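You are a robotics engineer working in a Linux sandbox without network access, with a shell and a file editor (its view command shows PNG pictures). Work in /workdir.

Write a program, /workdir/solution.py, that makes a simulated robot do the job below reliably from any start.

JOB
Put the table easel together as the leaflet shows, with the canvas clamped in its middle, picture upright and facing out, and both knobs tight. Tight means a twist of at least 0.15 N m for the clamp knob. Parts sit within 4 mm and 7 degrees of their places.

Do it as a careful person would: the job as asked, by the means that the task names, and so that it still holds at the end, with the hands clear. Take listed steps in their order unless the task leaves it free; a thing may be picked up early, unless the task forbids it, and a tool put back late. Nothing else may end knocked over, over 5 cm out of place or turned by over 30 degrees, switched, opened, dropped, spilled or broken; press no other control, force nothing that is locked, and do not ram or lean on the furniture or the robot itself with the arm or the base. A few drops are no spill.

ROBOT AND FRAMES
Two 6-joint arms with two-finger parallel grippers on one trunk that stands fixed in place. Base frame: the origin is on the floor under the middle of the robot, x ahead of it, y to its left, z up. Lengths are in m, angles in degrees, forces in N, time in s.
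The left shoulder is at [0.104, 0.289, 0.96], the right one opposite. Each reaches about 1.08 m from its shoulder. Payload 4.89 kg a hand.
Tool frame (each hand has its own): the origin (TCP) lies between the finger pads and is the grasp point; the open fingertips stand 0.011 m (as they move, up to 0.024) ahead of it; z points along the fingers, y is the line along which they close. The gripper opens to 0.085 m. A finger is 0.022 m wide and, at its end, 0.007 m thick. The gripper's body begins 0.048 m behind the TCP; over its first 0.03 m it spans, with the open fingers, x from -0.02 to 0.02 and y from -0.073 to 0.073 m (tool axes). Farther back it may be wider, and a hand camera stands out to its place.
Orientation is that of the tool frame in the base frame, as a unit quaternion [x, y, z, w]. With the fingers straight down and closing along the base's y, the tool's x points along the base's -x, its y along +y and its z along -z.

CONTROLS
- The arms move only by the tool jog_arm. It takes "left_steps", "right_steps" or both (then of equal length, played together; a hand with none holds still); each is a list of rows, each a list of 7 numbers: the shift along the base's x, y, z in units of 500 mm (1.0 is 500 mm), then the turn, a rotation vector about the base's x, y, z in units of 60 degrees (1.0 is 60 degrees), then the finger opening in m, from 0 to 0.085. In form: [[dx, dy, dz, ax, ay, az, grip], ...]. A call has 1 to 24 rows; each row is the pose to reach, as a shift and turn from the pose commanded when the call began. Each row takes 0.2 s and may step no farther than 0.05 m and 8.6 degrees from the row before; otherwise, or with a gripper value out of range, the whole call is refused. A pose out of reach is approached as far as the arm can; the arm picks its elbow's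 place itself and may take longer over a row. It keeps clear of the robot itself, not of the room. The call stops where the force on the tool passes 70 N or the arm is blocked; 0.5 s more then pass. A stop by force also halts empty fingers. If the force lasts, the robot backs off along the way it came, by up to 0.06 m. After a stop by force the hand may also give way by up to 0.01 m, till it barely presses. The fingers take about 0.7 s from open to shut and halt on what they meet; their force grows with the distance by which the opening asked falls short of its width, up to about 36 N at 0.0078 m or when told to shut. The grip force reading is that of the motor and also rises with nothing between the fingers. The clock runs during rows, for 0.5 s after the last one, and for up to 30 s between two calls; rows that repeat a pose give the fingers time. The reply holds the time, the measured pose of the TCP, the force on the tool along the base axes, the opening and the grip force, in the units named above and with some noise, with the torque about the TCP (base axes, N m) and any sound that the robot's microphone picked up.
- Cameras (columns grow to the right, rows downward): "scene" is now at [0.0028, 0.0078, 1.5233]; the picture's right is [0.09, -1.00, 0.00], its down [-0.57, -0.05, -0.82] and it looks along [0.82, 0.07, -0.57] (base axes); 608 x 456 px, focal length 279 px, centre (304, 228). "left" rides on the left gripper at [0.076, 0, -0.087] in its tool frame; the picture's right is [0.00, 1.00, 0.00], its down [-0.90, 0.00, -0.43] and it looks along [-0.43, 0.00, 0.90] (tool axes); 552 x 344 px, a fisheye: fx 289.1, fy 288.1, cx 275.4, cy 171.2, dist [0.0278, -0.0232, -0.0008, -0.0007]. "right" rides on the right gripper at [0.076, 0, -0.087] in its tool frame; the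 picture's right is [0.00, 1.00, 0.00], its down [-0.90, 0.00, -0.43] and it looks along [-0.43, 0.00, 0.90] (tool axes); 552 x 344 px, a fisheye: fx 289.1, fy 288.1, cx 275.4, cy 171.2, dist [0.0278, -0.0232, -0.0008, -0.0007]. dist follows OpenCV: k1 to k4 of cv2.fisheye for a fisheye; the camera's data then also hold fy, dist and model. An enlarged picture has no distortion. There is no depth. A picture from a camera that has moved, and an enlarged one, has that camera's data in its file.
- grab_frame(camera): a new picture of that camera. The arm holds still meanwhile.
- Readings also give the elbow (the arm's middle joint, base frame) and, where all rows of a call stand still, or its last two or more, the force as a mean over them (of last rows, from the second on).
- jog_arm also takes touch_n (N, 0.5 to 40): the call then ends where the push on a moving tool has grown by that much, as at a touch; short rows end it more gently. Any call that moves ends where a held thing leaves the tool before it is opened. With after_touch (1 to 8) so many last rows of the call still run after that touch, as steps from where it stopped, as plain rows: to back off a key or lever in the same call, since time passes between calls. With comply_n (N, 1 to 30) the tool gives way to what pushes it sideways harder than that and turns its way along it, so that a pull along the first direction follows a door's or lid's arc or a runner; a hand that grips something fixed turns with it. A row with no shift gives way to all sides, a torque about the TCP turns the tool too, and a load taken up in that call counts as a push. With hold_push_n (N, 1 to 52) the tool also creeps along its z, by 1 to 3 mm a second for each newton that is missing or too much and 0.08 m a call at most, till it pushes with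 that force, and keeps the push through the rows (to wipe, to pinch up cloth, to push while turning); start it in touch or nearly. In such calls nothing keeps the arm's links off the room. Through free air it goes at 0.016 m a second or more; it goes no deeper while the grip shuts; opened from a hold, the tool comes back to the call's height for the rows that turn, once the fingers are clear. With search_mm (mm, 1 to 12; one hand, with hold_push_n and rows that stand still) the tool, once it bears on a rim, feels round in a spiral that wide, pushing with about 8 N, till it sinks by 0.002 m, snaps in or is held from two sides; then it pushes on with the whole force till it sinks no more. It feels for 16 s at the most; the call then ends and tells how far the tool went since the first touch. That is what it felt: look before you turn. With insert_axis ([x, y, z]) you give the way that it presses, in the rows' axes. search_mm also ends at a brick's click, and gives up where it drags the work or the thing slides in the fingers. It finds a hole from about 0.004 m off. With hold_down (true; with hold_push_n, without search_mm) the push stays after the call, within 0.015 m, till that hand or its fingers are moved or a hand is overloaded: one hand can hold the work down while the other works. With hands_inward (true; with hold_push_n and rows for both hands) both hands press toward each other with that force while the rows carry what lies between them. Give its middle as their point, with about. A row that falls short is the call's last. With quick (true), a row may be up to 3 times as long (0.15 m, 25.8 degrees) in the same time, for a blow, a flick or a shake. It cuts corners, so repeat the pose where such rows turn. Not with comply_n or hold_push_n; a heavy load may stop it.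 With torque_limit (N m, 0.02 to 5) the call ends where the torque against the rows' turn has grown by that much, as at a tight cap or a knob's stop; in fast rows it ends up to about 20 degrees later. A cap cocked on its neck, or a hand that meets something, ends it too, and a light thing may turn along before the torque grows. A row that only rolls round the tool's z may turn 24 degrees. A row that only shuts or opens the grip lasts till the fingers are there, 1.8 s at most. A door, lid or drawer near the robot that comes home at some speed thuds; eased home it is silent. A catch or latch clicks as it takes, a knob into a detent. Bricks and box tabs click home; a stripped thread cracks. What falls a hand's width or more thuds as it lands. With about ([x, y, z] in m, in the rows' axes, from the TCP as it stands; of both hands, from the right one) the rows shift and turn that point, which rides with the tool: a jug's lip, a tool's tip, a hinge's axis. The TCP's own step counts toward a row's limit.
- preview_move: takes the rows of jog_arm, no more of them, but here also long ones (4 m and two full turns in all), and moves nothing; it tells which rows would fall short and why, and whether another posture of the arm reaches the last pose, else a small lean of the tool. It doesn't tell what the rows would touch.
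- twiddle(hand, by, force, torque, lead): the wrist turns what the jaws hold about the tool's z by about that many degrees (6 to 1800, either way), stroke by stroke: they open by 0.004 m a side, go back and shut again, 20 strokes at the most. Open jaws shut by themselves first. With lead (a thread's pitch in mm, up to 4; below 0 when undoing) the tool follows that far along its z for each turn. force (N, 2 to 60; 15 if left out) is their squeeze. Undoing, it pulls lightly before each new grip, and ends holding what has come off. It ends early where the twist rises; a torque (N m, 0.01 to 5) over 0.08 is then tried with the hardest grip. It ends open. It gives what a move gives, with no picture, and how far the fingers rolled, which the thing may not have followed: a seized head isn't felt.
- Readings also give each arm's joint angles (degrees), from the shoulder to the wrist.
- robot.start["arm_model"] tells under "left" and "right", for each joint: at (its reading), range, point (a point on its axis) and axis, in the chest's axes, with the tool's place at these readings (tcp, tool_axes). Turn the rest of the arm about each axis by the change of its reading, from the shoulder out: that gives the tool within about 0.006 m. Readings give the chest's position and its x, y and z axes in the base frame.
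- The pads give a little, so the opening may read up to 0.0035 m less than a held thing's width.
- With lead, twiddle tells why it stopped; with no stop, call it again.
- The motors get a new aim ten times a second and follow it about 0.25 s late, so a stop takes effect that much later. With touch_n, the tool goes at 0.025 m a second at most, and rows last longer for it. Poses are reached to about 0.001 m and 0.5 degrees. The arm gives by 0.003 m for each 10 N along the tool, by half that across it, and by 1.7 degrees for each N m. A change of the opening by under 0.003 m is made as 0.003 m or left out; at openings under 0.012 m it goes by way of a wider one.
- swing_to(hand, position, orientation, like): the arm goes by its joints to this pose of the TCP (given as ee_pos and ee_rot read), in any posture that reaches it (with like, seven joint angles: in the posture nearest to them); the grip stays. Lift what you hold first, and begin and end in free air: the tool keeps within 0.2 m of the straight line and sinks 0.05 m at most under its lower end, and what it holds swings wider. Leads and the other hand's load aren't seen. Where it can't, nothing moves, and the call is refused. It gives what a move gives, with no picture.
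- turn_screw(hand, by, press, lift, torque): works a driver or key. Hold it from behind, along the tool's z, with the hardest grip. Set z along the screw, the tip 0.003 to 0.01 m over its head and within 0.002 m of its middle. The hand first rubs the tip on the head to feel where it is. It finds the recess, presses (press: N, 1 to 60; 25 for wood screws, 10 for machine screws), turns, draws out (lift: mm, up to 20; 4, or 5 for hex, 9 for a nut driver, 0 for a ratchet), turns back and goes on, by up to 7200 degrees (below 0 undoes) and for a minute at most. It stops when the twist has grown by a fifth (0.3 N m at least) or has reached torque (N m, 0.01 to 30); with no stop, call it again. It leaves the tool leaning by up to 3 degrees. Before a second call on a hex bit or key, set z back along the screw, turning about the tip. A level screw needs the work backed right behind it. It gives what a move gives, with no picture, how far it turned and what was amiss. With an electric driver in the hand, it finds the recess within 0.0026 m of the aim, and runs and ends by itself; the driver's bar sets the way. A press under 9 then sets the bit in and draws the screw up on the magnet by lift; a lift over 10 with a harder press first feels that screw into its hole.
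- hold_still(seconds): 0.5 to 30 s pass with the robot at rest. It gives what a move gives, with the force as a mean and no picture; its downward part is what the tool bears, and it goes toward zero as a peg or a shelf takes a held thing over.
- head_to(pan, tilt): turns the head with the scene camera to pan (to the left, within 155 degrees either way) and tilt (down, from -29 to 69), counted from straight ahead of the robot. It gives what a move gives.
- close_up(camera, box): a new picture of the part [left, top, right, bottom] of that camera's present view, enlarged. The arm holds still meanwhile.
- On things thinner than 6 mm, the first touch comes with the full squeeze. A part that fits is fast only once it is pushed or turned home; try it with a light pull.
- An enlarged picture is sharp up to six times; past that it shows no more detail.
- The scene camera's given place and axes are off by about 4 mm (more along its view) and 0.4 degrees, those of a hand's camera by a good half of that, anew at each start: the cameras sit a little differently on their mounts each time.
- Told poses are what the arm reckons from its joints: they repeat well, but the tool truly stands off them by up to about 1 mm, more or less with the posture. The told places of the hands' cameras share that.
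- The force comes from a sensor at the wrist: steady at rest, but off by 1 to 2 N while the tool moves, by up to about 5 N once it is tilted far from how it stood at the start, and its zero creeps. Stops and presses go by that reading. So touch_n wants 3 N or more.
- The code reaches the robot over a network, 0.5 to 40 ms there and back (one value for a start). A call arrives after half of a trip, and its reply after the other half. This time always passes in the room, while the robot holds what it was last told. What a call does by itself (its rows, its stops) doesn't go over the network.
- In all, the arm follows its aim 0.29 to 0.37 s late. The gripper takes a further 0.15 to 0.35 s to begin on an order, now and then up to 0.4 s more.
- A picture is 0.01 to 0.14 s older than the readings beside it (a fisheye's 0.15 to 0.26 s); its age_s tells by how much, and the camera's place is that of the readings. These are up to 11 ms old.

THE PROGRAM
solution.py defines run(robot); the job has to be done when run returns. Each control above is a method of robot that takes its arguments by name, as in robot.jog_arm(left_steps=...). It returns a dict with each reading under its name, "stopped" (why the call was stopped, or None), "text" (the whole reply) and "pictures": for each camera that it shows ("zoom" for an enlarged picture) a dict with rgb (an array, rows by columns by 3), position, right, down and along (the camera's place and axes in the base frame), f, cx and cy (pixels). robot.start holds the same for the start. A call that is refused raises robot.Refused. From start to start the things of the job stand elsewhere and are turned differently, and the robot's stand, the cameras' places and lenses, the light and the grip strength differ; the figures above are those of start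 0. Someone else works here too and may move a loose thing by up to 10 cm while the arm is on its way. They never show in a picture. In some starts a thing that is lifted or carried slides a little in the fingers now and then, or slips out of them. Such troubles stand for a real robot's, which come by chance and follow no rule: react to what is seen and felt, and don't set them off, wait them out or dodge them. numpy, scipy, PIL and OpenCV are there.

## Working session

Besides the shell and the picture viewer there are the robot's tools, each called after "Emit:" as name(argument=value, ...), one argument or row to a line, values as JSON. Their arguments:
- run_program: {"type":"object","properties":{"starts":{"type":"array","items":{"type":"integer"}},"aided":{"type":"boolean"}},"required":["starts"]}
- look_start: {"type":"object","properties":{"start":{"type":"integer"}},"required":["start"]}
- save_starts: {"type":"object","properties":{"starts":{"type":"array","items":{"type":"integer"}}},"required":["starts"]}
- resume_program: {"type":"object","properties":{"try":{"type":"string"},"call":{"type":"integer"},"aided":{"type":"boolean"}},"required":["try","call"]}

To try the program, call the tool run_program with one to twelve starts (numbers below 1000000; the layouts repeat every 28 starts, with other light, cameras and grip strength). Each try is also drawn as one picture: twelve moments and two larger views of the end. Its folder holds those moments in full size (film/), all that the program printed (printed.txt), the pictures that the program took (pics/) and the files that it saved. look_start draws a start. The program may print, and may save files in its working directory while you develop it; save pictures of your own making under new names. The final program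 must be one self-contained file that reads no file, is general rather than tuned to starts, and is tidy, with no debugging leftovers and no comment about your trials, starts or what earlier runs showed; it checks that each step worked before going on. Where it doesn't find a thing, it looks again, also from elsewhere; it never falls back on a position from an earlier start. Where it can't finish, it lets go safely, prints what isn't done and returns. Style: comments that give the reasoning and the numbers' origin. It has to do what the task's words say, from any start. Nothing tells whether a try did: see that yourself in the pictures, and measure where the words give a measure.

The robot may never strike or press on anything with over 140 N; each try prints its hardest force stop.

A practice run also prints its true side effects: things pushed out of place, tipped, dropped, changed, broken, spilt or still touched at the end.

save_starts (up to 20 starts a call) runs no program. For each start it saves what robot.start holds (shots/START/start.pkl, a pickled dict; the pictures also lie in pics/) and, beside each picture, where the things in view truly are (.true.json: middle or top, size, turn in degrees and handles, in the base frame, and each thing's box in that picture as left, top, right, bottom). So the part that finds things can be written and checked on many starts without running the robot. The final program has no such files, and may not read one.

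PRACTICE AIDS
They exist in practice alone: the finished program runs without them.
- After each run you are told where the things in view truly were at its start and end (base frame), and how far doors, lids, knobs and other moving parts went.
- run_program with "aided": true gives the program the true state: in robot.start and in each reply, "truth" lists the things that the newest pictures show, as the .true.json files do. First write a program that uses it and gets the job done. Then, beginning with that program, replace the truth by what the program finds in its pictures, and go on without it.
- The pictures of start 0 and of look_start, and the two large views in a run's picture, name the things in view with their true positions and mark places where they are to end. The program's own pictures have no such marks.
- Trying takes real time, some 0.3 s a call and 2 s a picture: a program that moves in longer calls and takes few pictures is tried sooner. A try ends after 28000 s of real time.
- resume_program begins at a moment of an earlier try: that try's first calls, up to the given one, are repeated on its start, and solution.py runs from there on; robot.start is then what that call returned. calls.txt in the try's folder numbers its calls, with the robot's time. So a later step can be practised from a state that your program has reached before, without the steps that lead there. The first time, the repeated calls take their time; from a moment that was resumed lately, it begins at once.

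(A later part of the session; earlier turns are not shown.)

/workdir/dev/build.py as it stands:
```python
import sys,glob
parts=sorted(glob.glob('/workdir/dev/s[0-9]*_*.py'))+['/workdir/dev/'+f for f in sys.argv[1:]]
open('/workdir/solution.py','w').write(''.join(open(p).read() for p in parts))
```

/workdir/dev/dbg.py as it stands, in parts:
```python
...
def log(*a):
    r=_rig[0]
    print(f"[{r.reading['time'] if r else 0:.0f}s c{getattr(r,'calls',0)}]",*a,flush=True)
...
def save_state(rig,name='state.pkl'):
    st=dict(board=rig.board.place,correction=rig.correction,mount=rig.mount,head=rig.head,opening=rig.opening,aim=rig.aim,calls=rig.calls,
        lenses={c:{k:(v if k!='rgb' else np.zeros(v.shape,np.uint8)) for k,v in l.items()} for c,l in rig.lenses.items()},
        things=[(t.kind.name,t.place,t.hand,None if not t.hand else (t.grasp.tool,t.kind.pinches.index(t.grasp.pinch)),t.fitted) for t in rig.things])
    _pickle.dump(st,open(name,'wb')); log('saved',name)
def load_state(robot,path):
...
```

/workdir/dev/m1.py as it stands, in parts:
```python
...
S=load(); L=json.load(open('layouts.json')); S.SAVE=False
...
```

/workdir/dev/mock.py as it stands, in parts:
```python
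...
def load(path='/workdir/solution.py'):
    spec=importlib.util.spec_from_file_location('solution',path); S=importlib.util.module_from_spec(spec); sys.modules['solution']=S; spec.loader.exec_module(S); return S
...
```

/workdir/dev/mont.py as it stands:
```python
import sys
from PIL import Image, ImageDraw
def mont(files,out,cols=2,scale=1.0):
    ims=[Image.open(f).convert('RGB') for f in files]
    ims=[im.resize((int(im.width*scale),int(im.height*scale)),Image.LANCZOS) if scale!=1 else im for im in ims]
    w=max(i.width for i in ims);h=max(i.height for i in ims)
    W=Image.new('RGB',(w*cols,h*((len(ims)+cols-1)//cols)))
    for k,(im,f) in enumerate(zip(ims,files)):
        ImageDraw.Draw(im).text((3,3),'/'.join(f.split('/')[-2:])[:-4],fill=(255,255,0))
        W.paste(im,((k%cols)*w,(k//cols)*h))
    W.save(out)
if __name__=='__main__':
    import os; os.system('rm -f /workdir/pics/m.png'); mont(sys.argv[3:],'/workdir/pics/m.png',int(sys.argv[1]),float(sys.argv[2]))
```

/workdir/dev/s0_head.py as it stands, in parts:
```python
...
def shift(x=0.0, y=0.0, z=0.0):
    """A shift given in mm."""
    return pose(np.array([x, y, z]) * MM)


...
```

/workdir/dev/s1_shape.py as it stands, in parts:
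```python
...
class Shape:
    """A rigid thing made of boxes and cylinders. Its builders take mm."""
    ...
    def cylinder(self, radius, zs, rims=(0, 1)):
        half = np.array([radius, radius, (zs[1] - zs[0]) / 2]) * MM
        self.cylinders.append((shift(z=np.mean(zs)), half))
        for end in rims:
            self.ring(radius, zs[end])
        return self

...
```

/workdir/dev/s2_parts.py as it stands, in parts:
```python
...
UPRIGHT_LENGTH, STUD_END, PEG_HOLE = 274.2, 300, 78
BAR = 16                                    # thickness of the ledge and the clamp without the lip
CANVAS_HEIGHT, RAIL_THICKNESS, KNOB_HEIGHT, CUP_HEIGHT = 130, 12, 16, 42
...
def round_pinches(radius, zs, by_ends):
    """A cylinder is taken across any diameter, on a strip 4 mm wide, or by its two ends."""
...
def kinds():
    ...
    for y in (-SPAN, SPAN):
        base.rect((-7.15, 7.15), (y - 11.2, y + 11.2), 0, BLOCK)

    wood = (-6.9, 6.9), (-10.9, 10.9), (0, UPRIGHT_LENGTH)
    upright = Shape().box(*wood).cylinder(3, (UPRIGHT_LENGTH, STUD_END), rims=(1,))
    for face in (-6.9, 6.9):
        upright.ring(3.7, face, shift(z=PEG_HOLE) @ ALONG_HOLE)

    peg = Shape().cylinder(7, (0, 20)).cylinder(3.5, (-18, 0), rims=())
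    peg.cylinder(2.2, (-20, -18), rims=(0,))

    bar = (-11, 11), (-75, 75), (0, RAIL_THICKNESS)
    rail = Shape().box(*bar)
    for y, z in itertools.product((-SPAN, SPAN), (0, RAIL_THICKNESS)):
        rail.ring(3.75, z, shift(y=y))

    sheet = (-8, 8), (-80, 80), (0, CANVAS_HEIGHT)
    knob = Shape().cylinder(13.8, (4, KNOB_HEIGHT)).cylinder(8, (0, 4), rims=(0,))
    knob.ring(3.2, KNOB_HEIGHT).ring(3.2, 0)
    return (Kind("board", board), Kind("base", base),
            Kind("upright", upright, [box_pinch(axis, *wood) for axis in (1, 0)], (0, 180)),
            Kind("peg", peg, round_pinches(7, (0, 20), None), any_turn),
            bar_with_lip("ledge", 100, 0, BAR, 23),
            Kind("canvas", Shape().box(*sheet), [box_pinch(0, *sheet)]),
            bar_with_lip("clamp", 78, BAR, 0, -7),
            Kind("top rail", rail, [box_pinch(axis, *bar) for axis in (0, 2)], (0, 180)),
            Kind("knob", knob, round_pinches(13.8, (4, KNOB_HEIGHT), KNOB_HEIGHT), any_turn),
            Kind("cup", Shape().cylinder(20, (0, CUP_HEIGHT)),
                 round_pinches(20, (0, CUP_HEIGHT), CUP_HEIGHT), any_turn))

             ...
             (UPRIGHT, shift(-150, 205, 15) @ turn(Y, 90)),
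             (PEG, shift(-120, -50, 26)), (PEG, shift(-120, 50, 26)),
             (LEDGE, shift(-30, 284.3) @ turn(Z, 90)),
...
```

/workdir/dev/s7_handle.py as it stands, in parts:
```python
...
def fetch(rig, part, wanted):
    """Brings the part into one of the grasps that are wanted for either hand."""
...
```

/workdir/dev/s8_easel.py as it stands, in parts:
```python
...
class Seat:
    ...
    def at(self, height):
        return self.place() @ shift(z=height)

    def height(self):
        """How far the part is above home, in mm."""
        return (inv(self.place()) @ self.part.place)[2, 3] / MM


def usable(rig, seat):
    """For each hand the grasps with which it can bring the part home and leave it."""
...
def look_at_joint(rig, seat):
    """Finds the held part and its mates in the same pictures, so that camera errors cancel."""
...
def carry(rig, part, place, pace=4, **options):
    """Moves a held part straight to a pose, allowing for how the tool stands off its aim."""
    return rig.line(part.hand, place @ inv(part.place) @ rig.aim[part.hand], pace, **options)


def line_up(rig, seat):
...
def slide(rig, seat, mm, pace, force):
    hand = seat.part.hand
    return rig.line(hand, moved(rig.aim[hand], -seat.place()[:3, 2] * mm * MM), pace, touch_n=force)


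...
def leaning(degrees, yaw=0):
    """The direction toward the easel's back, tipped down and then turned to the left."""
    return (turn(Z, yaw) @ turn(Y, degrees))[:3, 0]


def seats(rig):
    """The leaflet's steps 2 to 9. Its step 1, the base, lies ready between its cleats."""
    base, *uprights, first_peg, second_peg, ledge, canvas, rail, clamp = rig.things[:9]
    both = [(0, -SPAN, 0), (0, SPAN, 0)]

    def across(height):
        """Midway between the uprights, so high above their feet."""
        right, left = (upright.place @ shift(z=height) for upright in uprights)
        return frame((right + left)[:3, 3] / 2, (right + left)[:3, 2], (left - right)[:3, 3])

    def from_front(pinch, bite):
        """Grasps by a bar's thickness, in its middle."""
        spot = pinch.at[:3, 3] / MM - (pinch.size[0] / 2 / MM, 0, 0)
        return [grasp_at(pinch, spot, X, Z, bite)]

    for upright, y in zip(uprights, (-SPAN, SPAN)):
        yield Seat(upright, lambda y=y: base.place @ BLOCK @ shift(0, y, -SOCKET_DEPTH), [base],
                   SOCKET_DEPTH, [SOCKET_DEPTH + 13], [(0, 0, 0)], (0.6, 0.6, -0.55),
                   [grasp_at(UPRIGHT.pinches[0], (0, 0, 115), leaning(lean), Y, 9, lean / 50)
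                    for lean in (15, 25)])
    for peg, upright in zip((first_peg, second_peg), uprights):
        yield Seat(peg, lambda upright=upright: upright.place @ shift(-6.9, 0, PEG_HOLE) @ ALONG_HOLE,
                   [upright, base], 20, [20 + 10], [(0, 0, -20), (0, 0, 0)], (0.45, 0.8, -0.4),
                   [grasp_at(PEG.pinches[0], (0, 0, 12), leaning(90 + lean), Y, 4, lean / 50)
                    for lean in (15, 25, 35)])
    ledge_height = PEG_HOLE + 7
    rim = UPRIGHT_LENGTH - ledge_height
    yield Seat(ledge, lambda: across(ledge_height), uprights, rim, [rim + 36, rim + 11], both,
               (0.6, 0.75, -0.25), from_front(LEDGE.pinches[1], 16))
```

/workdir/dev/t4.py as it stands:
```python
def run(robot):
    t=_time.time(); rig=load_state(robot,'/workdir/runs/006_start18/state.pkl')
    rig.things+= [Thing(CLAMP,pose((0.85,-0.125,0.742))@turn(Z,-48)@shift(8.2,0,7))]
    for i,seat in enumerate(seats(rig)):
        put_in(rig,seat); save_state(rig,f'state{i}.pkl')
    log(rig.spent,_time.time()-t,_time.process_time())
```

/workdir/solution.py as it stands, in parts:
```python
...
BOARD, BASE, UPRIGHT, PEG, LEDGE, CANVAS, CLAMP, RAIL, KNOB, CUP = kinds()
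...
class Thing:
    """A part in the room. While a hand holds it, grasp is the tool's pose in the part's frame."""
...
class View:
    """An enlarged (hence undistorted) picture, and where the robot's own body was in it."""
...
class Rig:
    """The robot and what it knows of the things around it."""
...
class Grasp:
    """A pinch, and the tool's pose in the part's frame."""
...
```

```bash
cd /workdir/dev && cat >> mock.py <<'E'
    if not hasattr(S,'_slide0'): S._slide0=S.slide
    S.slide=lambda rig,seat,mm,*a: S._slide0(rig,seat,min(mm,seat.height()),*a)
E
time python3 m1.py -v 18 2>&1 | cut -c1-200 | grep -v 'carry\|joint\|see_\|slide'
```

```text
[5s c2] == usable upright {'left': [np.float64(0.3), np.float64(0.5), np.float64(1.35)], 'right': [np.float64(0.3), np.float64(0.5), np.float64(1.09), np.float64(1.12)]} 0.0s
[5s c2] pick ('left', np.float64(0.0218), '[-14.66   0.   118.93] r[  0. 105.   0.]', array([0., 0., 1.])) 0.0s
[15s c7] take True left 0.0218 0.1 [-0.  0.  0.] r[0. 0. 0.]
[43s c19] == usable upright {'left': [np.float64(0.3), np.float64(0.5)], 'right': []} 0.0s
[43s c19] pick ('left', np.float64(0.0218), '[-14.66   0.   118.93] r[  0. 105.   0.]', array([0., 0., 1.])) 0.0s
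[60s c30] take True left 0.0218 0.1 [-0.  0.  0.] r[0. 0. 0.]
[85s c44] == usable peg {'left': [np.float64(0.3), np.float64(0.5), np.float64(0.7), np.float64(1.31), np.float64(1.37)], 'right': [np.float64(0.3), np.float64(0.5), np.float64(0.7), np.float64(1.04),
[85s c44] pick ('left', 0.014, '[-4.58 -2.65 31.74] r[-168.77  -45.22  -22.22]', array([0., 0., 1.])) 0.1s
[106s c55] take True left 0.014 0.1 [ 0. -0.  0.] r[-0.  0.  0.]
[132s c67] == usable peg {'left': [np.float64(0.3), np.float64(0.5), np.float64(0.7)], 'right': [np.float64(0.68), np.float64(0.74), np.float64(1.04), np.float64(1.22), np.float64(1.23), np.float64(1.
[132s c67] pick ('left', 0.014, '[-4.58 -2.65 31.74] r[-168.77  -45.22  -22.22]', array([0., 0., 1.])) 0.1s
[144s c73] take True left 0.014 0.1 [ 0. -0.  0.] r[0. 0. 0.]
[171s c87] == usable ledge {'left': [np.float64(0.43), np.float64(0.43)], 'right': [np.float64(1.45), np.float64(1.45)]} 0.0s
[171s c87] pick ('left', np.float64(0.04859999999999996), '[ -8.2  -46.5   25.25] r[-127.28 -127.28   -0.  ]', array([0., 0., 1.])) 5.6s
[185s c96] take True left 0.04859999999999996 0.1 [0. 0. 0.] r[0. 0. 0.]
[219s c114] take True right 0.023000000000000045 0.0 [ 0.  0. -0.] r[0. 0. 0.]
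[221s c116] handed to right [-89.44 -59.24  87.39] r[19.61 -0.05 -9.12]
[259s c132] OK 18 cpu 23
real	0m26.755s
user	0m23.625s
sys	0m0.337s
```

```bash
cd /workdir/dev && python3 build.py dbg.py t3.py t4.py && cat > pr.sh <<'E'
#!/bin/bash
# print the newest run's log
d=/workdir/runs/$(ls /workdir/runs | tail -${2:-1} | head -1); echo $d
sed 's/np.float64//g; s/  */ /g; s/\[ /[/g' $d/printed.txt | cut -c1-${1:-260}
E
chmod +x pr.sh
```

```text
(no output)
```

Emit:
resume_program(
  try="006_start18",
  call=25,
)

```text
start 18: the program crashed; ended at 204 s after 81 calls; force stops 0; side effects: ea base was pushed out of place; ea peg1 is still touched; ea post0 does not stay where it was left; ea peg1 does not stay where it was left; ea post1 does not stay where it was left; picture: runs/009_start18/film.png
truly, at the start (base frame, m): easel upright middle [0.885, 0.306, 0.757], turned -90.0 degrees; ledge peg middle [0.765, 0.151, 0.768], turned -90.0 degrees; easel upright middle [0.885, 0.246, 0.757], turned -90.0 degrees; ledge peg middle [0.765, 0.051, 0.768], turned -90.0 degrees; easel ledge middle [0.855, 0.377, 0.753], turned 0.0 degrees; painted canvas middle [0.995, -0.179, 0.807], turned -90.0 degrees; canvas clamp middle [0.85, -0.125, 0.75], turned -138.0 degrees; easel top rail middle [0.855, 0.466, 0.748], turned 0.0 degrees; rinsing cup middle [0.769, -0.291, 0.763], turned 63.0 degrees; clamp knob middle [0.96, -0.046, 0.75], turned -110.0 degrees; clamp knob middle [0.823, -0.232, 0.75], turned -15.0 degrees; manikin hand middle [0.855, -0.384, 0.764], turned -90.0 degrees; manikin waist middle [0.773, -0.479, 0.751], turned -90.0 degrees; manikin forearm middle [0.855, -0.449, 0.77], turned -90.0 degrees
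truly, at the end (base frame, m): easel upright middle [0.992, 0.155, 0.922], turned -88.0 degrees; ledge peg middle [0.765, 0.151, 0.768], turned -90.0 degrees; easel upright middle [0.996, 0.046, 0.922], turned -88.0 degrees; ledge peg middle [0.941, 0.047, 0.853], turned -70.0 degrees; easel ledge middle [0.855, 0.377, 0.753], turned 0.0 degrees; painted canvas middle [0.995, -0.179, 0.807], turned -90.0 degrees; canvas clamp middle [0.85, -0.125, 0.75], turned -138.0 degrees; easel top rail middle [0.855, 0.466, 0.748], turned 0.0 degrees; rinsing cup middle [0.769, -0.291, 0.763], turned 63.0 degrees; clamp knob middle [0.96, -0.046, 0.75], turned -110.0 degrees; clamp knob middle [0.823, -0.232, 0.75], turned -15.0 degrees; easel base middle [0.93, 0.098, 0.793], turned -88.0 degrees; easel parts board middle [0.885, 0.101, 0.75], turned -90.0 degrees; easel leaflet middle [1.158, 0.298, 0.863], turned -91.0 degrees; manikin hips middle [0.955, -0.374, 0.777], turned -90.0 degrees; manikin hand middle [0.855, -0.384, 0.764], turned -90.0 degrees
 0.23] T[-0.   -0.12 -0.15]
[146s c79] saved state1.pkl
[146s c79] == usable peg {'left': [0.3, 0.5, 0.7, 1.31, 1.37], 'right': [0.3, 0.5, 0.7, 1.04, 1.07, 1.09]} 0.1s
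[146s c79] pick ('left', 0.014, '[ 2.65  4.58 31.74] r[  83.33 -144.33   10.97]', array([0., 0., 1.])) 0.1s
[164s c89] see_lying True [-119.45  -50.71   25.43] r[-0.1  -0.34 -0.08]
[170s c92] take True left 0.014 40.5 [-0.32  0.   -0.4 ] r[-0.   -0.08 -0.  ]
[182s c97]   carry [-0.05 -0.32 30.  ] r[-0.16 -0.12  0.08] F[-0.21  0.4   1.79] T[-0.15 -0.12 -0.03]
[187s c101] see_held 0.64 [(0.51, 85.0), (0.91, 38.0), (0.0, 0.0)] grasp [ 6.04  0.5  33.32] r[  -0.08 -163.23    0.35]
[187s c101]   joint [ 0.2  -0.36 29.24] r[-0.37 -2.41  0.08] F[-0.74  0.61  1.79] T[-0.2  -0.18 -0.01] ['[  0.04 -54.88 -39.59] r[-0.04  0.45  0.46]']
[190s c102]   carry [ 0.69 -0.11 29.49] r[ 0.03  0.42 -0.05] F[-0.72  0.31  1.7 ] T[-0.15 -0.18 -0.03]
[190s c103] STOP jog_arm stopped in row 9 (left hand): the force on the tool changed by as much as was asked; the commanded pose now lies on the row's line, as far along as the tool got
[192s c103]   carry [-0.16  0.39 17.93] r[ 0.19 -0.1  -0.05] F[-1.03  0.12  2.86] T[-0.12 -0.22 -0.02]
[192s c104] STOP jog_arm stopped in row 4 (left hand): it sank and bears again, or is held from two sides; the commanded pose is now the measured one
[200s c104]   feel [ 1.59  0.9  12.25] r[ 0.11 -0.1  -0.13] F[-1.78  0.95  6.38] T[-0.13 -0.04 -0.02] ["left joints allow a turn about the tool's z of: [180.0, -160.0]", 'the left tool went since the first touch: [0.0046, 0.0011, 0.0007]', 'stopped in row 4 (left hand): it sank and bears again, or is held from two sides; the commanded pose is now the measured one']
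[201s c105]   slide [ 3.73 -0.1   5.76] r[ 0.03 -0.51 -0.04] F[1.35 0.18 9.29] T[-0.16 -0.26 -0.02]
[204s c106]   slide [ 3.82 -0.09 -5.82] r[-0.13 -0.51 -0.03] F[ 0.87 -0.54  7.48] T[-0.2  -0.23 -0.02]
Traceback (most recent call last):
  File "solution.py", line 1572, in run
    put_in(rig,seat); save_state(rig,f'state{i}.pkl')
    ~~~~~~^^^^^^^^^^
  File "solution.py", line 1435, in put_in
    lower(rig, seat)
    ~~~~~^^^^^^^^^^^
  File "solution.py", line 1417, in lower
    raise Setback(f"the {part.kind.name} isn't home")
<run_path>.Setback: the peg isn't home
```

```bash
/workdir/dev/pr.sh
```

```text
/workdir/runs/009_start18
[50s c25] == usable upright {'left': [0.3, 0.5, 1.36], 'right': [0.3, 0.5, 1.09, 1.12]} 0.0s
[50s c25] pick ('left', (0.0218), '[-14.66 0. 118.93] r[0. 105. 0.]', array([0., 0., 1.])) 0.0s
[56s c28] see_lying True [-150.07 144.15 17.43] r[0.02 90.26 0.04]
[61s c31] take True left 0.022 39.5 [-0.16 0. -0.57] r[0. 0.19 0. ]
[75s c36] carry [1.12 -0.16 53.37] r[0.09 -0.07 0.16] F[-1.49 0.7 -0.77] T[-0.01 -0.09 -0.19]
[81s c40] see_held 0.94 [(0.9, 126.0), (0.98, 102.0), (0.0, 0.0)] grasp [-16.5 -0.74 117.28] r[0.12 105.59 -0.49]
[81s c40] joint [3.25 1.13 55.45] r[0.36 -0.48 0.5 ] F[-1.44 0.5 -1.07] T[0. -0.13 -0.18] []
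[83s c41] carry [-0.43 1.44 52.5 ] r[0.34 0.03 0.01] F[-1.47 0.1 -0.87] T[0.03 -0.11 -0.14]
[83s c44] see_held 0.97 [(0.96, 134.0), (0.98, 100.0), (0.0, 0.0)] grasp [-16.81 -0.63 117.64] r[0.03 105.44 -0.4 ]
[83s c44] joint [-0.43 1.27 52.09] r[0.33 0.18 -0.1 ] F[-1.47 0.1 -0.87] T[0.03 -0.11 -0.14] []
[85s c45] carry [-0.19 -0.88 53.03] r[-0.16 0.09 -0.24] F[-1.88 0.6 -0.84] T[0.01 -0.12 -0.19]
[88s c46] carry [-0.63 -0.11 32.35] r[-0.16 0.19 -0.24] F[-1.47 0.9 -1.48] T[0.04 -0.12 -0.19]
[91s c47] slide [-0.54 -0.15 4.04] r[-0.08 0.19 -0.16] F[-2.38 0.6 -0.32] T[0.04 -0. -0.13]
[91s c48] STOP jog_arm stopped in row 8 (left hand): the force on the tool changed by as much as was asked; the commanded pose now lies on the row's line, as far along as the tool got
[93s c48] slide [-0.18 -0.09 1.13] r[-0.16 -0.23 -0.07] F[-2. 0.6 0.97] T[0. -0.13 -0.19]
[97s c50] saved state0.pkl
[97s c50] == usable upright {'left': [0.3, 0.5], 'right': []} 0.0s
[97s c50] pick ('left', (0.0218), '[-14.66 0. 118.93] r[0. 105. 0.]', array([0., 0., 1.])) 0.0s
[111s c59] see_lying True [-149.97 204.18 17.33] r[0.02 90.24 0.03]
[117s c62] take True left 0.022 39.5 [-0.21 0. 0.07] r[0. -0.01 0. ]
[128s c67] carry [0.07 -0.23 52.69] r[-0.32 0.23 0.09] F[-1.85 0.5 -0.43] T[0.01 -0.06 -0.17]
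[133s c73] see_held 0.96 [(0.96, 129.0), (0.97, 102.0), (0.88, 1.0)] grasp [-15.82 -0.28 118.56] r[0.42 105.27 -0.55]
[133s c73] joint [1.89 0.63 53.41] r[-0.16 -0.05 0.67] F[-1.92 0.4 -0.64] T[0.02 -0.08 -0.16] []
[135s c74] carry [-0.02 -0.41 52.77] r[0.04 -0.05 -0.23] F[-1.46 0.3 -0.97] T[0.03 -0.13 -0.15]
[138s c75] carry [-0.43 -0.37 31.38] r[0.05 -0.05 -0.07] F[1.3 0.1 -1.6] T[-0.01 -0.48 -0.12]
[141s c76] slide [-0.15 -0.17 5.44] r[0.21 -0.05 -0.08] F[-0.89 -0.3 -1.27] T[-0.06 -0.14 -0.16]
[141s c77] STOP jog_arm stopped in row 8 (left hand): the force on the tool changed by as much as was asked; the commanded pose now lies on the row's line, as far along as the tool got
[143s c77] slide [-0.14 -0.22 0.95] r[0.05 -0.31 -0.07] F[-1.56 0.2 0.23] T[-0. -0.12 -0.15]
[146s c79] saved state1.pkl
[146s c79] == usable peg {'left': [0.3, 0.5, 0.7, 1.31, 1.37], 'right': [0.3, 0.5, 0.7, 1.04, 1.07, 1.09]} 0.1s
[146s c79] pick ('left', 0.014, '[2.65 4.58 31.74] r[83.33 -144.33 10.97]', array([0., 0., 1.])) 0.1s
[164s c89] see_lying True [-119.45 -50.71 25.43] r[-0.1 -0.34 -0.08]
[170s c92] take True left 0.014 40.5 [-0.32 0. -0.4 ] r[-0. -0.08 -0. ]
[182s c97] carry [-0.05 -0.32 30. ] r[-0.16 -0.12 0.08] F[-0.21 0.4 1.79] T[-0.15 -0.12 -0.03]
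[187s c101] see_held 0.64 [(0.51, 85.0), (0.91, 38.0), (0.0, 0.0)] grasp [6.04 0.5 33.32] r[-0.08 -163.23 0.35]
[187s c101] joint [0.2 -0.36 29.24] r[-0.37 -2.41 0.08] F[-0.74 0.61 1.79] T[-0.2 -0.18 -0.01] ['[0.04 -54.88 -39.59] r[-0.04 0.45 0.46]']
[190s c102] carry [0.69 -0.11 29.49] r[0.03 0.42 -0.05] F[-0.72 0.31 1.7 ] T[-0.15 -0.18 -0.03]
[190s c103] STOP jog_arm stopped in row 9 (left hand): the force on the tool changed by as much as was asked; the commanded pose now lies on the row's line, as far along as the tool got
[192s c103] carry [-0.16 0.39 17.93] r[0.19 -0.1 -0.05] F[-1.03 0.12 2.86] T[-0.12 -0.22 -0.02]
[192s c104] STOP jog_arm stopped in row 4 (left hand): it sank and bears again, or is held from two sides; the commanded pose is now the measured one
[200s c104] feel [1.59 0.9 12.25] r[0.11 -0.1 -0.13] F[-1.78 0.95 6.38] T[-0.13 -0.04 -0.02] ["left joints allow a turn about the tool's z of: [180.0, -160.0]", 'the left tool went since the first touch: [0.0046, 0.0011, 0.0007]', 'stopped in row 4 (left hand)
[201s c105] slide [3.73 -0.1 5.76] r[0.03 -0.51 -0.04] F[1.35 0.18 9.29] T[-0.16 -0.26 -0.02]
[204s c106] slide [3.82 -0.09 -5.82] r[-0.13 -0.51 -0.03] F[0.87 -0.54 7.48] T[-0.2 -0.23 -0.02]
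Traceback (most recent call last):
 File "solution.py", line 1572, in run
 put_in(rig,seat); save_state(rig,f'state{i}.pkl')
 ~~~~~~^^^^^^^^^^
 File "solution.py", line 1435, in put_in
 lower(rig, seat)
 ~~~~~^^^^^^^^^^^
 File "solution.py", line 1417, in lower
 raise Setback(f"the {part.kind.name} isn't home")
<run_path>.Setback: the peg isn't home
```

```bash
cd /workdir/runs/009_start18 && ls v*; python3 ../../dev/mont.py 2 1.2 v*c89* v*c99* v*c100* film/11*
```

```text
v001_left_c28.jpg
v002_right_c38.jpg
v003_left_c39.jpg
v004_scene_c40.jpg
v005_right_c42.jpg
v006_left_c43.jpg
v007_scene_c44.jpg
v008_left_c59.jpg
v009_right_c71.jpg
v010_left_c72.jpg
v011_scene_c73.jpg
v012_left_c89.jpg
v013_right_c99.jpg
v014_left_c100.jpg
v015_scene_c101.jpg
```

View /workdir/pics/m.png

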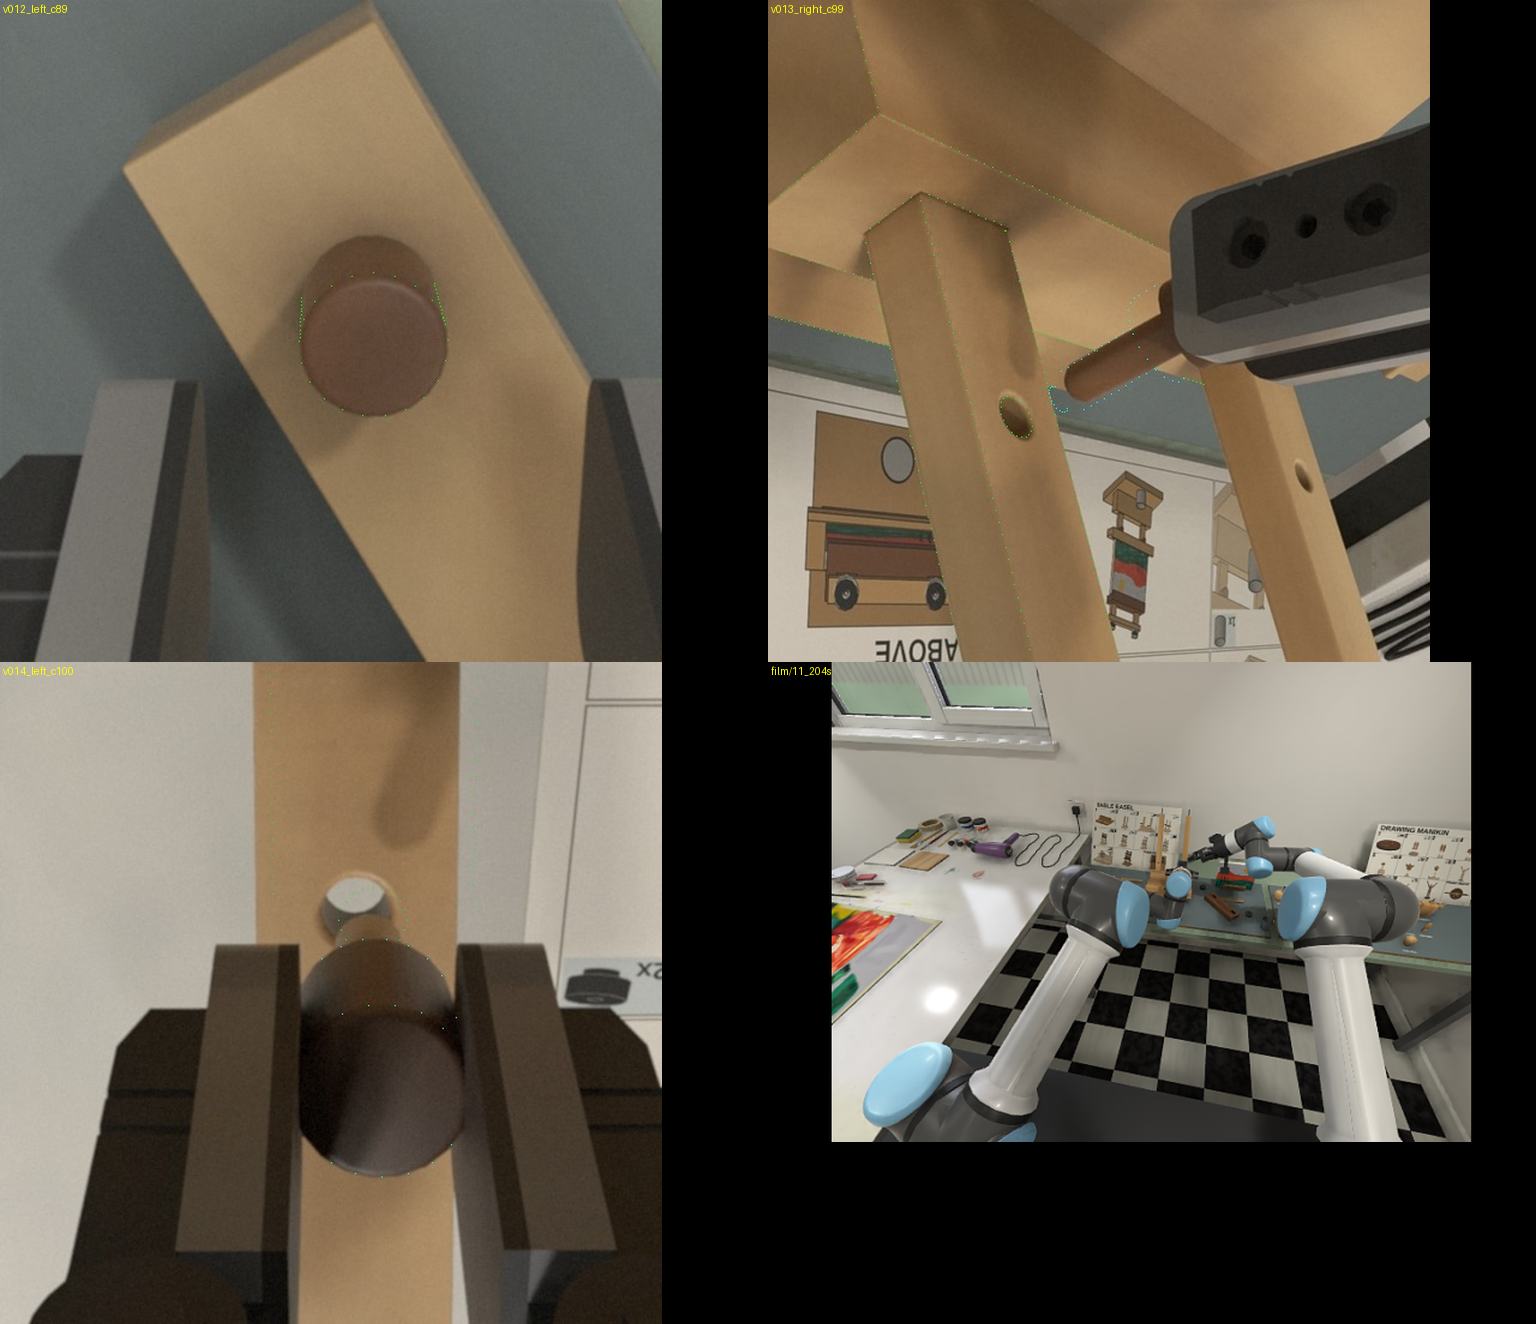

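```bash
cd /workdir/dev && cat >> dbg.py <<'E'
def record(rig,name,views,extra=None):
    if not SAVE: return
    st=dict(reading={k:v for k,v in rig.reading.items() if k not in('pictures','truth')},board=rig.board.place,extra=extra,
        things=[(t.kind.name,t.place,t.hand,None if not t.hand else (t.grasp.tool,t.kind.pinches.index(t.grasp.pinch)),t.fitted) for t in rig.things],
        views=[{k:v for k,v in vars(w).items() if k not in('rgb','tones')} for w in views])
    _pickle.dump(st,open(f'r{views[0].tag[:3]}_{name}.pkl','wb'))
def replay(path):
    import glob,os
    st=_pickle.load(open(path,'rb')); pics=sorted(glob.glob(os.path.dirname(path)+'/pics/*_zoom.png'))
    rig=Rig.__new__(Rig); _rig[0]=rig; rig.reading=st['reading']; rig.board=Thing(BOARD,st['board']); rig.things=[]
    K={k.name:k for k in(BASE,UPRIGHT,PEG,LEDGE,CANVAS,CLAMP,RAIL,KNOB,CUP)}
    for n,p,h,g,f in st['things']:
        t=Thing(K[n],p); t.hand=h; t.fitted=f
        if h: t.grasp=Grasp(t.kind.pinches[g[1]],g[0])
        rig.things.append(t)
    views=[]
    for d in st['views']:
        P=d['place']; v=View(d['camera'],dict(rgb=np.array(_Image.open(pics[int(d['tag'][:3])-1])),position=P[:3,3],right=P[:3,0],down=P[:3,1],along=P[:3,2],f=d['focal'],cx=d['centre'][0]+.5,cy=d['centre'][1]+.5),np.eye(4),d['robot_balls']); v.tag=d['tag']; views.append(v)
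    return rig,views,st['extra']
_fit2=fit
def fit(views,things,world,doubts):
    if SAVE and hasattr(views[0],'tag') and not hasattr(views[0],'recorded'):
        views[0].recorded=True; record(_rig[0],things[0].kind.name.replace(' ','_'),views,[_rig[0].things.index(t) for t in things if t in _rig[0].things])
    _fit2(views,things,world,doubts)
E
python3 build.py dbg.py t3.py t4.py; cat > q2.py <<'E'
import sys; sys.path.insert(0,'/workdir')
import solution as S
from solution import *
import pickle,json,glob
from PIL import Image
S.SAVE=False
st=pickle.load(open('/workdir/runs/009_start18/state1.pkl','rb'))
pics=sorted(glob.glob('/workdir/runs/009_start18/pics/*_zoom.png'))
def view(i,cam):
    d=json.load(open(pics[i-1][:-3]+'json')); d['rgb']=np.array(Image.open(pics[i-1])); return View(cam,d,st['correction'][cam],np.array([[9,9,9,.01]]))
vs=[view(13,'right'),view(14,'left'),view(12,'left')]
ims=[]
for v,box in zip(vs,[(200,200,400,400),(210,160,430,440),(210,170,410,370)]):
    im=Image.fromarray((255*(v.rgb/255)**0.6).astype(np.uint8)).crop(box); ims.append(im.resize((im.width*3,im.height*3),Image.BICUBIC)); print(v.focal)
W=Image.new('RGB',(sum(i.width for i in ims),max(i.height for i in ims))); x=0
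for i in ims: W.paste(i,(x,0)); x+=i.width
W.save('/workdir/pics/m.png')
E
python3 q2.py; df -h /workdir | tail -1
```

```text
1476.1
915.9
1552.1
/dev/vda        252G  1.6G   80G   2% /
```

View /workdir/pics/m.png

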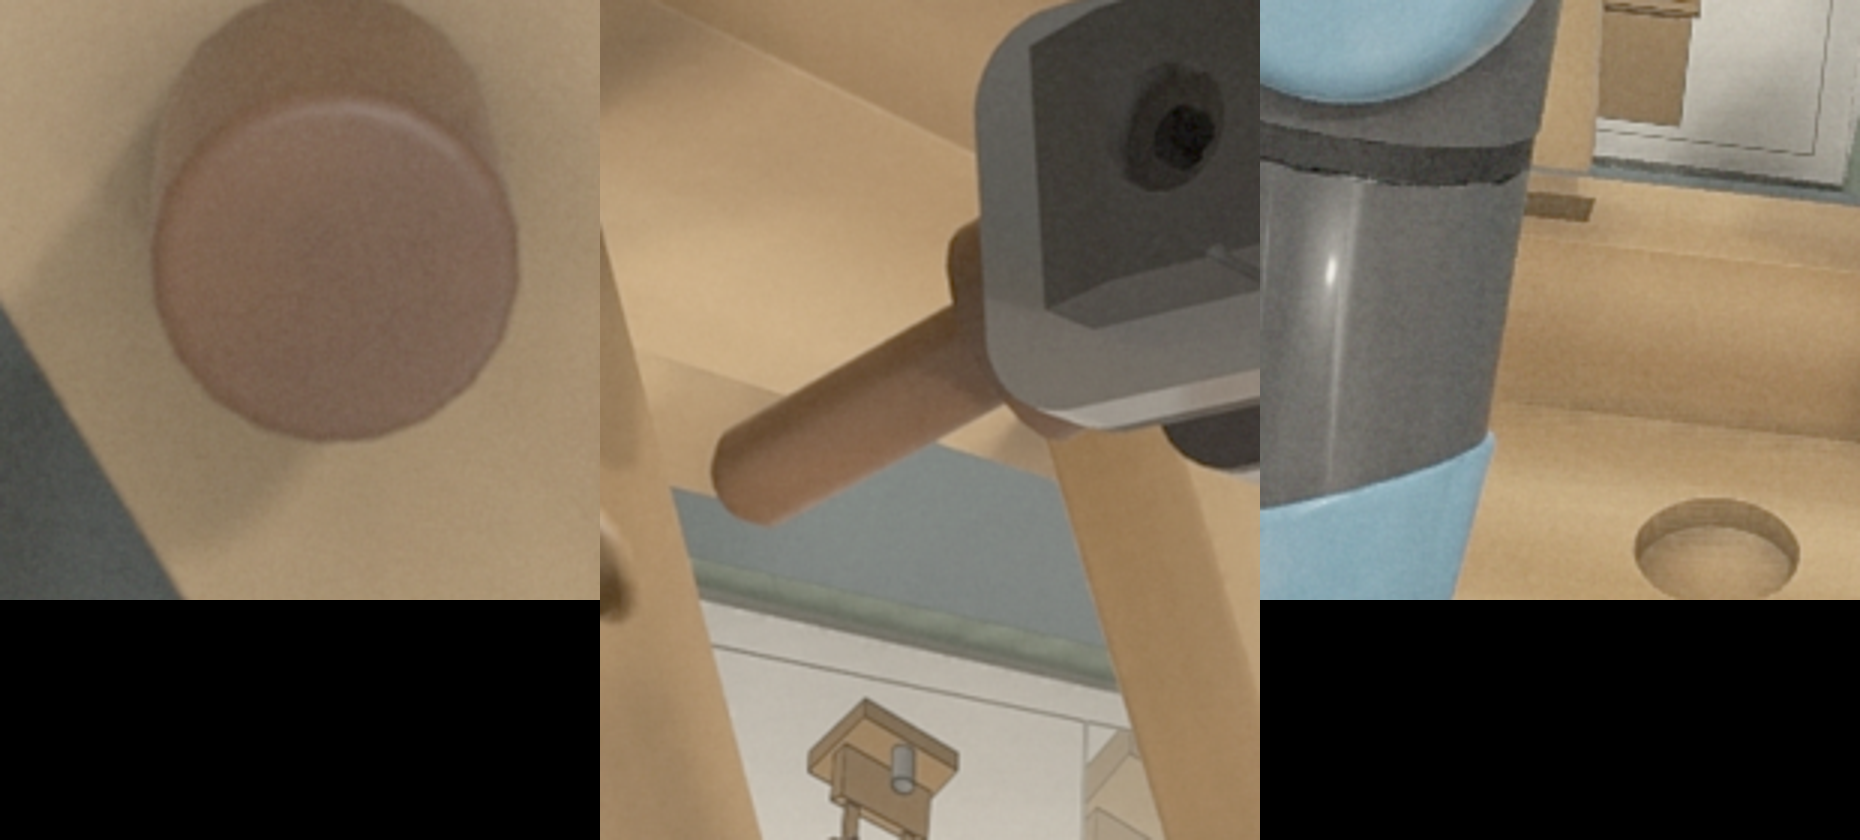

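```bash
cd /workdir/dev && python3 - <<'E'
s=open('s2_parts.py').read()
s=s.replace("""    peg = Shape().cylinder(7, (0, 20)).cylinder(3.5, (-18, 0), rims=())
    peg.cylinder(2.2, (-20, -18), rims=(0,))
""","""    peg = Shape().cylinder(7, (0, PEG_HEAD)).cylinder(3.5, (0.3 - PEG_PIN, 0), rims=(0,))
""")
s=s.replace("round_pinches(7, (0, 20), None)","round_pinches(7, (0, PEG_HEAD), None)")
s=s.replace("(PEG, shift(-120, -50, 26)), (PEG, shift(-120, 50, 26))","(PEG, shift(-120, -50, 28)), (PEG, shift(-120, 50, 28))")
s=s.replace("BAR = 16 ","PEG_HEAD, PEG_PIN = 18, 22\nBAR = 16 ")
open('s2_parts.py','w').write(s)
s=open('s8_easel.py').read()
s=s.replace("[upright, base], 20, [20 + 10], [(0, 0, -20), (0, 0, 0)]","[upright, base], PEG_PIN, [PEG_PIN + 8], [(0, 0, -PEG_PIN), (0, 0, 0)]")
s=s.replace("(0, 0, 12), leaning(90 + lean), Y, 4,","(0, 0, 12), leaning(90 + lean), Y, 5,")
open('s8_easel.py','w').write(s)
s=open('dbg.py').read()
s=s.replace("views=[{k:v for k,v in vars(w).items() if k not in('rgb','tones')} for w in views])","views=[dict({k:v for k,v in vars(w).items() if k not in('rgb','tones')},png=cv2.imencode('.png',w.rgb.astype(np.uint8))[1]) for w in views])")
s=s.replace("np.array(_Image.open(pics[int(d['tag'][:3])-1]))","cv2.imdecode(d['png'],1)")
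open('dbg.py','w').write(s)
E
cat > t4.py <<'E'
def run(robot):
    t=_time.time(); rig=load_state(robot,'/workdir/runs/009_start18/state1.pkl')
    for p in rig.things[3:5]: p.place=p.place@shift(z=2)
    for i,seat in enumerate(seats(rig)):
        if seat.part.fitted: continue
        fetch(rig, seat.part, usable(rig, seat))
        line_up(rig, seat); save_state(rig,f'over{i}.pkl')
        look_at_joint(rig,seat)
        carry(rig,seat.part,seat.at(24),2)
        for k in range(13):
            if slide(rig,seat,2,0.5,4): break
        look_at_joint(rig,seat)
        break
    log(rig.spent,_time.time()-t,_time.process_time())
E
python3 build.py dbg.py t3.py t4.py
```

```text
(no output)
```

Emit:
resume_program(
  try="009_start18",
  call=79,
)

```text
start 18: the program crashed; ended at 156 s after 7 calls; force stops 0; side effects: none; picture: runs/010_start18/film.png
truly, at the start (base frame, m): easel upright middle [0.885, 0.306, 0.757], turned -90.0 degrees; ledge peg middle [0.765, 0.151, 0.768], turned -90.0 degrees; easel upright middle [0.885, 0.246, 0.757], turned -90.0 degrees; ledge peg middle [0.765, 0.051, 0.768], turned -90.0 degrees; easel ledge middle [0.855, 0.377, 0.753], turned 0.0 degrees; painted canvas middle [0.995, -0.179, 0.807], turned -90.0 degrees; canvas clamp middle [0.85, -0.125, 0.75], turned -138.0 degrees; easel top rail middle [0.855, 0.466, 0.748], turned 0.0 degrees; rinsing cup middle [0.769, -0.291, 0.763], turned 63.0 degrees; clamp knob middle [0.96, -0.046, 0.75], turned -110.0 degrees; clamp knob middle [0.823, -0.232, 0.75], turned -15.0 degrees; manikin hand middle [0.855, -0.384, 0.764], turned -90.0 degrees; manikin waist middle [0.773, -0.479, 0.751], turned -90.0 degrees; manikin forearm middle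 [0.855, -0.449, 0.77], turned -90.0 degrees
truly, at the end (base frame, m): easel upright middle [1.059, 0.133, 0.884], turned -91.0 degrees; ledge peg middle [0.765, 0.151, 0.768], turned -90.0 degrees; easel upright middle [0.884, 0.246, 0.757], turned -90.0 degrees; ledge peg middle [0.765, 0.051, 0.768], turned -90.0 degrees; easel ledge middle [0.855, 0.377, 0.753], turned 0.0 degrees; painted canvas middle [0.995, -0.179, 0.807], turned -90.0 degrees; canvas clamp middle [0.85, -0.125, 0.75], turned -138.0 degrees; easel top rail middle [0.855, 0.466, 0.748], turned 0.0 degrees; rinsing cup middle [0.769, -0.291, 0.763], turned 63.0 degrees; clamp knob middle [0.96, -0.046, 0.75], turned -110.0 degrees; clamp knob middle [0.823, -0.232, 0.75], turned -15.0 degrees; easel base middle [0.922, 0.101, 0.776], turned -90.0 degrees; easel parts board middle [0.885, 0.101, 0.75], turned -90.0 degrees; easel leaflet middle [1.16, 0.297, 0.863], turned -91.0 degrees; manikin waist middle [0.773, -0.479, 0.751], turned -90.0 degrees
[142s c79] == usable peg {'left': [0.3, 0.5, 0.7, 1.31, 1.37], 'right': [0.3, 0.5, 0.7, 1.04, 1.07, 1.09]} 0.1s
[142s c79] pick ('left', 0.014, '[ 2.52  4.36 30.78] r[  83.33 -144.33   10.97]', array([0., 0., 1.])) 0.1s
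Traceback (most recent call last):
  File "solution.py", line 1597, in run
    fetch(rig, seat.part, usable(rig, seat))
    ~~~~~^^^^^^^^^^^^^^^^^^^^^^^^^^^^^^^^^^^
  File "solution.py", line 1285, in fetch
    pick_up(rig, part, wanted)
    ~~~~~~~^^^^^^^^^^^^^^^^^^^
  File "solution.py", line 1214, in pick_up
    rig.travel(hand, moved(part.place @ grasp.tool, way * STANDOFFS[-1]))
    ~~~~~~~~~~^^^^^^^^^^^^^^^^^^^^^^^^^^^^^^^^^^^^^^^^^^^^^^^^^^^^^^^^^^^
  File "solution.py", line 814, in travel
    if self.play(hand, poses):
       ~~~~~~~~~^^^^^^^^^^^^^
  File "solution.py", line 1584, in play
    r=_play(self,hand,poses,**o)
  File "solution.py", line 766, in play
    self.note(hand, self.robot.jog_arm(**{hand + "_steps": steps}, **options))
                    ~~~~~~~~~~~~~~~~~~^^^^^^^^^^^^^^^^^^^^^^^^^^^^^^^^^^^^^^^
  File "solution.py", line 1507, in g
    t=_time.time(); r=f(**kw); s._rig.calls+=1; s._rig.spent[name]=s._rig.spent.get(name,0)+_time.time()-t
                      ~^^^^^^
Refused: row 1 steps farther than a row can; nothing moved
```

```bash
/workdir/dev/pr.sh; cd /workdir/runs/$(ls /workdir/runs | tail -1); python3 ../../dev/mont.py 3 1 $(ls v* | grep -v scene)
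```

```text
/workdir/runs/010_start18
[142s c79] == usable peg {'left': [0.3, 0.5, 0.7, 1.31, 1.37], 'right': [0.3, 0.5, 0.7, 1.04, 1.07, 1.09]} 0.1s
[142s c79] pick ('left', 0.014, '[2.52 4.36 30.78] r[83.33 -144.33 10.97]', array([0., 0., 1.])) 0.1s
Traceback (most recent call last):
 File "solution.py", line 1597, in run
 fetch(rig, seat.part, usable(rig, seat))
 ~~~~~^^^^^^^^^^^^^^^^^^^^^^^^^^^^^^^^^^^
 File "solution.py", line 1285, in fetch
 pick_up(rig, part, wanted)
 ~~~~~~~^^^^^^^^^^^^^^^^^^^
 File "solution.py", line 1214, in pick_up
 rig.travel(hand, moved(part.place @ grasp.tool, way * STANDOFFS[-1]))
 ~~~~~~~~~~^^^^^^^^^^^^^^^^^^^^^^^^^^^^^^^^^^^^^^^^^^^^^^^^^^^^^^^^^^^
 File "solution.py", line 814, in travel
 if self.play(hand, poses):
 ~~~~~~~~~^^^^^^^^^^^^^
 File "solution.py", line 1584, in play
 r=_play(self,hand,poses,**o)
 File "solution.py", line 766, in play
 self.note(hand, self.robot.jog_arm(**{hand + "_steps": steps}, **options))
 ~~~~~~~~~~~~~~~~~~^^^^^^^^^^^^^^^^^^^^^^^^^^^^^^^^^^^^^^^
 File "solution.py", line 1507, in g
 t=_time.time(); r=f(**kw); s._rig.calls+=1; s._rig.spent[name]=s._rig.spent.get(name,0)+_time.time()-t
 ~^^^^^^
Refused: row 1 steps farther than a row can; nothing movedls: cannot access 'v*': No such file or directory
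Traceback (most recent call last):
  File "/workdir/runs/010_start18/../../dev/mont.py", line 13, in <module>
    import os; os.system('rm -f /workdir/pics/m.png'); mont(sys.argv[3:],'/workdir/pics/m.png',int(sys.argv[1]),float(sys.argv[2]))
                                                       ~~~~^^^^^^^^^^^^^^^^^^^^^^^^^^^^^^^^^^^^^^^^^^^^^^^^^^^^^^^^^^^^^^^^^^^^^^^^
  File "/workdir/runs/010_start18/../../dev/mont.py", line 6, in mont
    w=max(i.width for i in ims);h=max(i.height for i in ims)
ValueError: max() iterable argument is empty
```

View /workdir/pics/m.png

```text
The path /workdir/pics/m.png does not exist. Please provide a valid path.
```

```bash
cd /workdir/runs; paste <(sed -n 22,52p 009_start18/calls.txt) <(sed -n 22,52p 010_start18/calls.txt) | cut -c1-200; head -3 010_start18/calls.txt; ls 010_start18/film
```

```text
22 45.1 s jog_arm	22 45.1 s jog_arm
23 45.1 s close_up	23 45.1 s close_up
24 49.4 s jog_arm	24 49.4 s jog_arm
25 49.5 s close_up	25 49.5 s close_up
26 51.2 s jog_arm	26 51.2 s jog_arm
27 55.6 s jog_arm	27 55.6 s jog_arm
28 55.7 s close_up	28 55.7 s close_up
29 57.2 s jog_arm	29 57.2 s jog_arm
30 60.2 s jog_arm	30 60.2 s jog_arm
31 61.4 s jog_arm	31 61.4 s jog_arm
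32 64.2 s jog_arm	32 63.4 s jog_arm
33 69.2 s jog_arm	33 68.3 s jog_arm
34 71.7 s jog_arm	34 70.8 s jog_arm
35 73.5 s jog_arm	35 72.6 s jog_arm
36 75.3 s jog_arm	36 74.5 s jog_arm
37 81.3 s jog_arm	37 80.5 s jog_arm
38 81.3 s close_up	38 80.5 s close_up
39 81.4 s close_up	39 80.5 s close_up
40 81.5 s close_up	40 80.6 s close_up
41 83.3 s jog_arm	41 82.4 s jog_arm
42 83.3 s close_up	42 82.4 s close_up
43 83.3 s close_up	43 82.5 s close_up
44 83.4 s close_up	44 82.5 s close_up
45 85.3 s jog_arm	45 84.4 s jog_arm
46 88.5 s jog_arm	46 87.6 s jog_arm
47 90.7 s jog_arm	47 89.9 s jog_arm
48 92.9 s jog_arm	48 92.3 s jog_arm
49 94.8 s jog_arm	49 93.7 s jog_arm
50 96.8 s jog_arm	50 95.8 s jog_arm
51 98.0 s jog_arm	51 97.2 s jog_arm
52 100.0 s jog_arm	52 99.2 s jog_arm
1 2.5 s jog_arm
2 5.2 s jog_arm
3 6.2 s head_to
00_49s.png
01_56s.png
02_68s.png
03_74s.png
04_88s.png
05_94s.png
06_106s.png
07_114s.png
08_130s.png
09_137s.png
10_155s.png
11_156s.png
```

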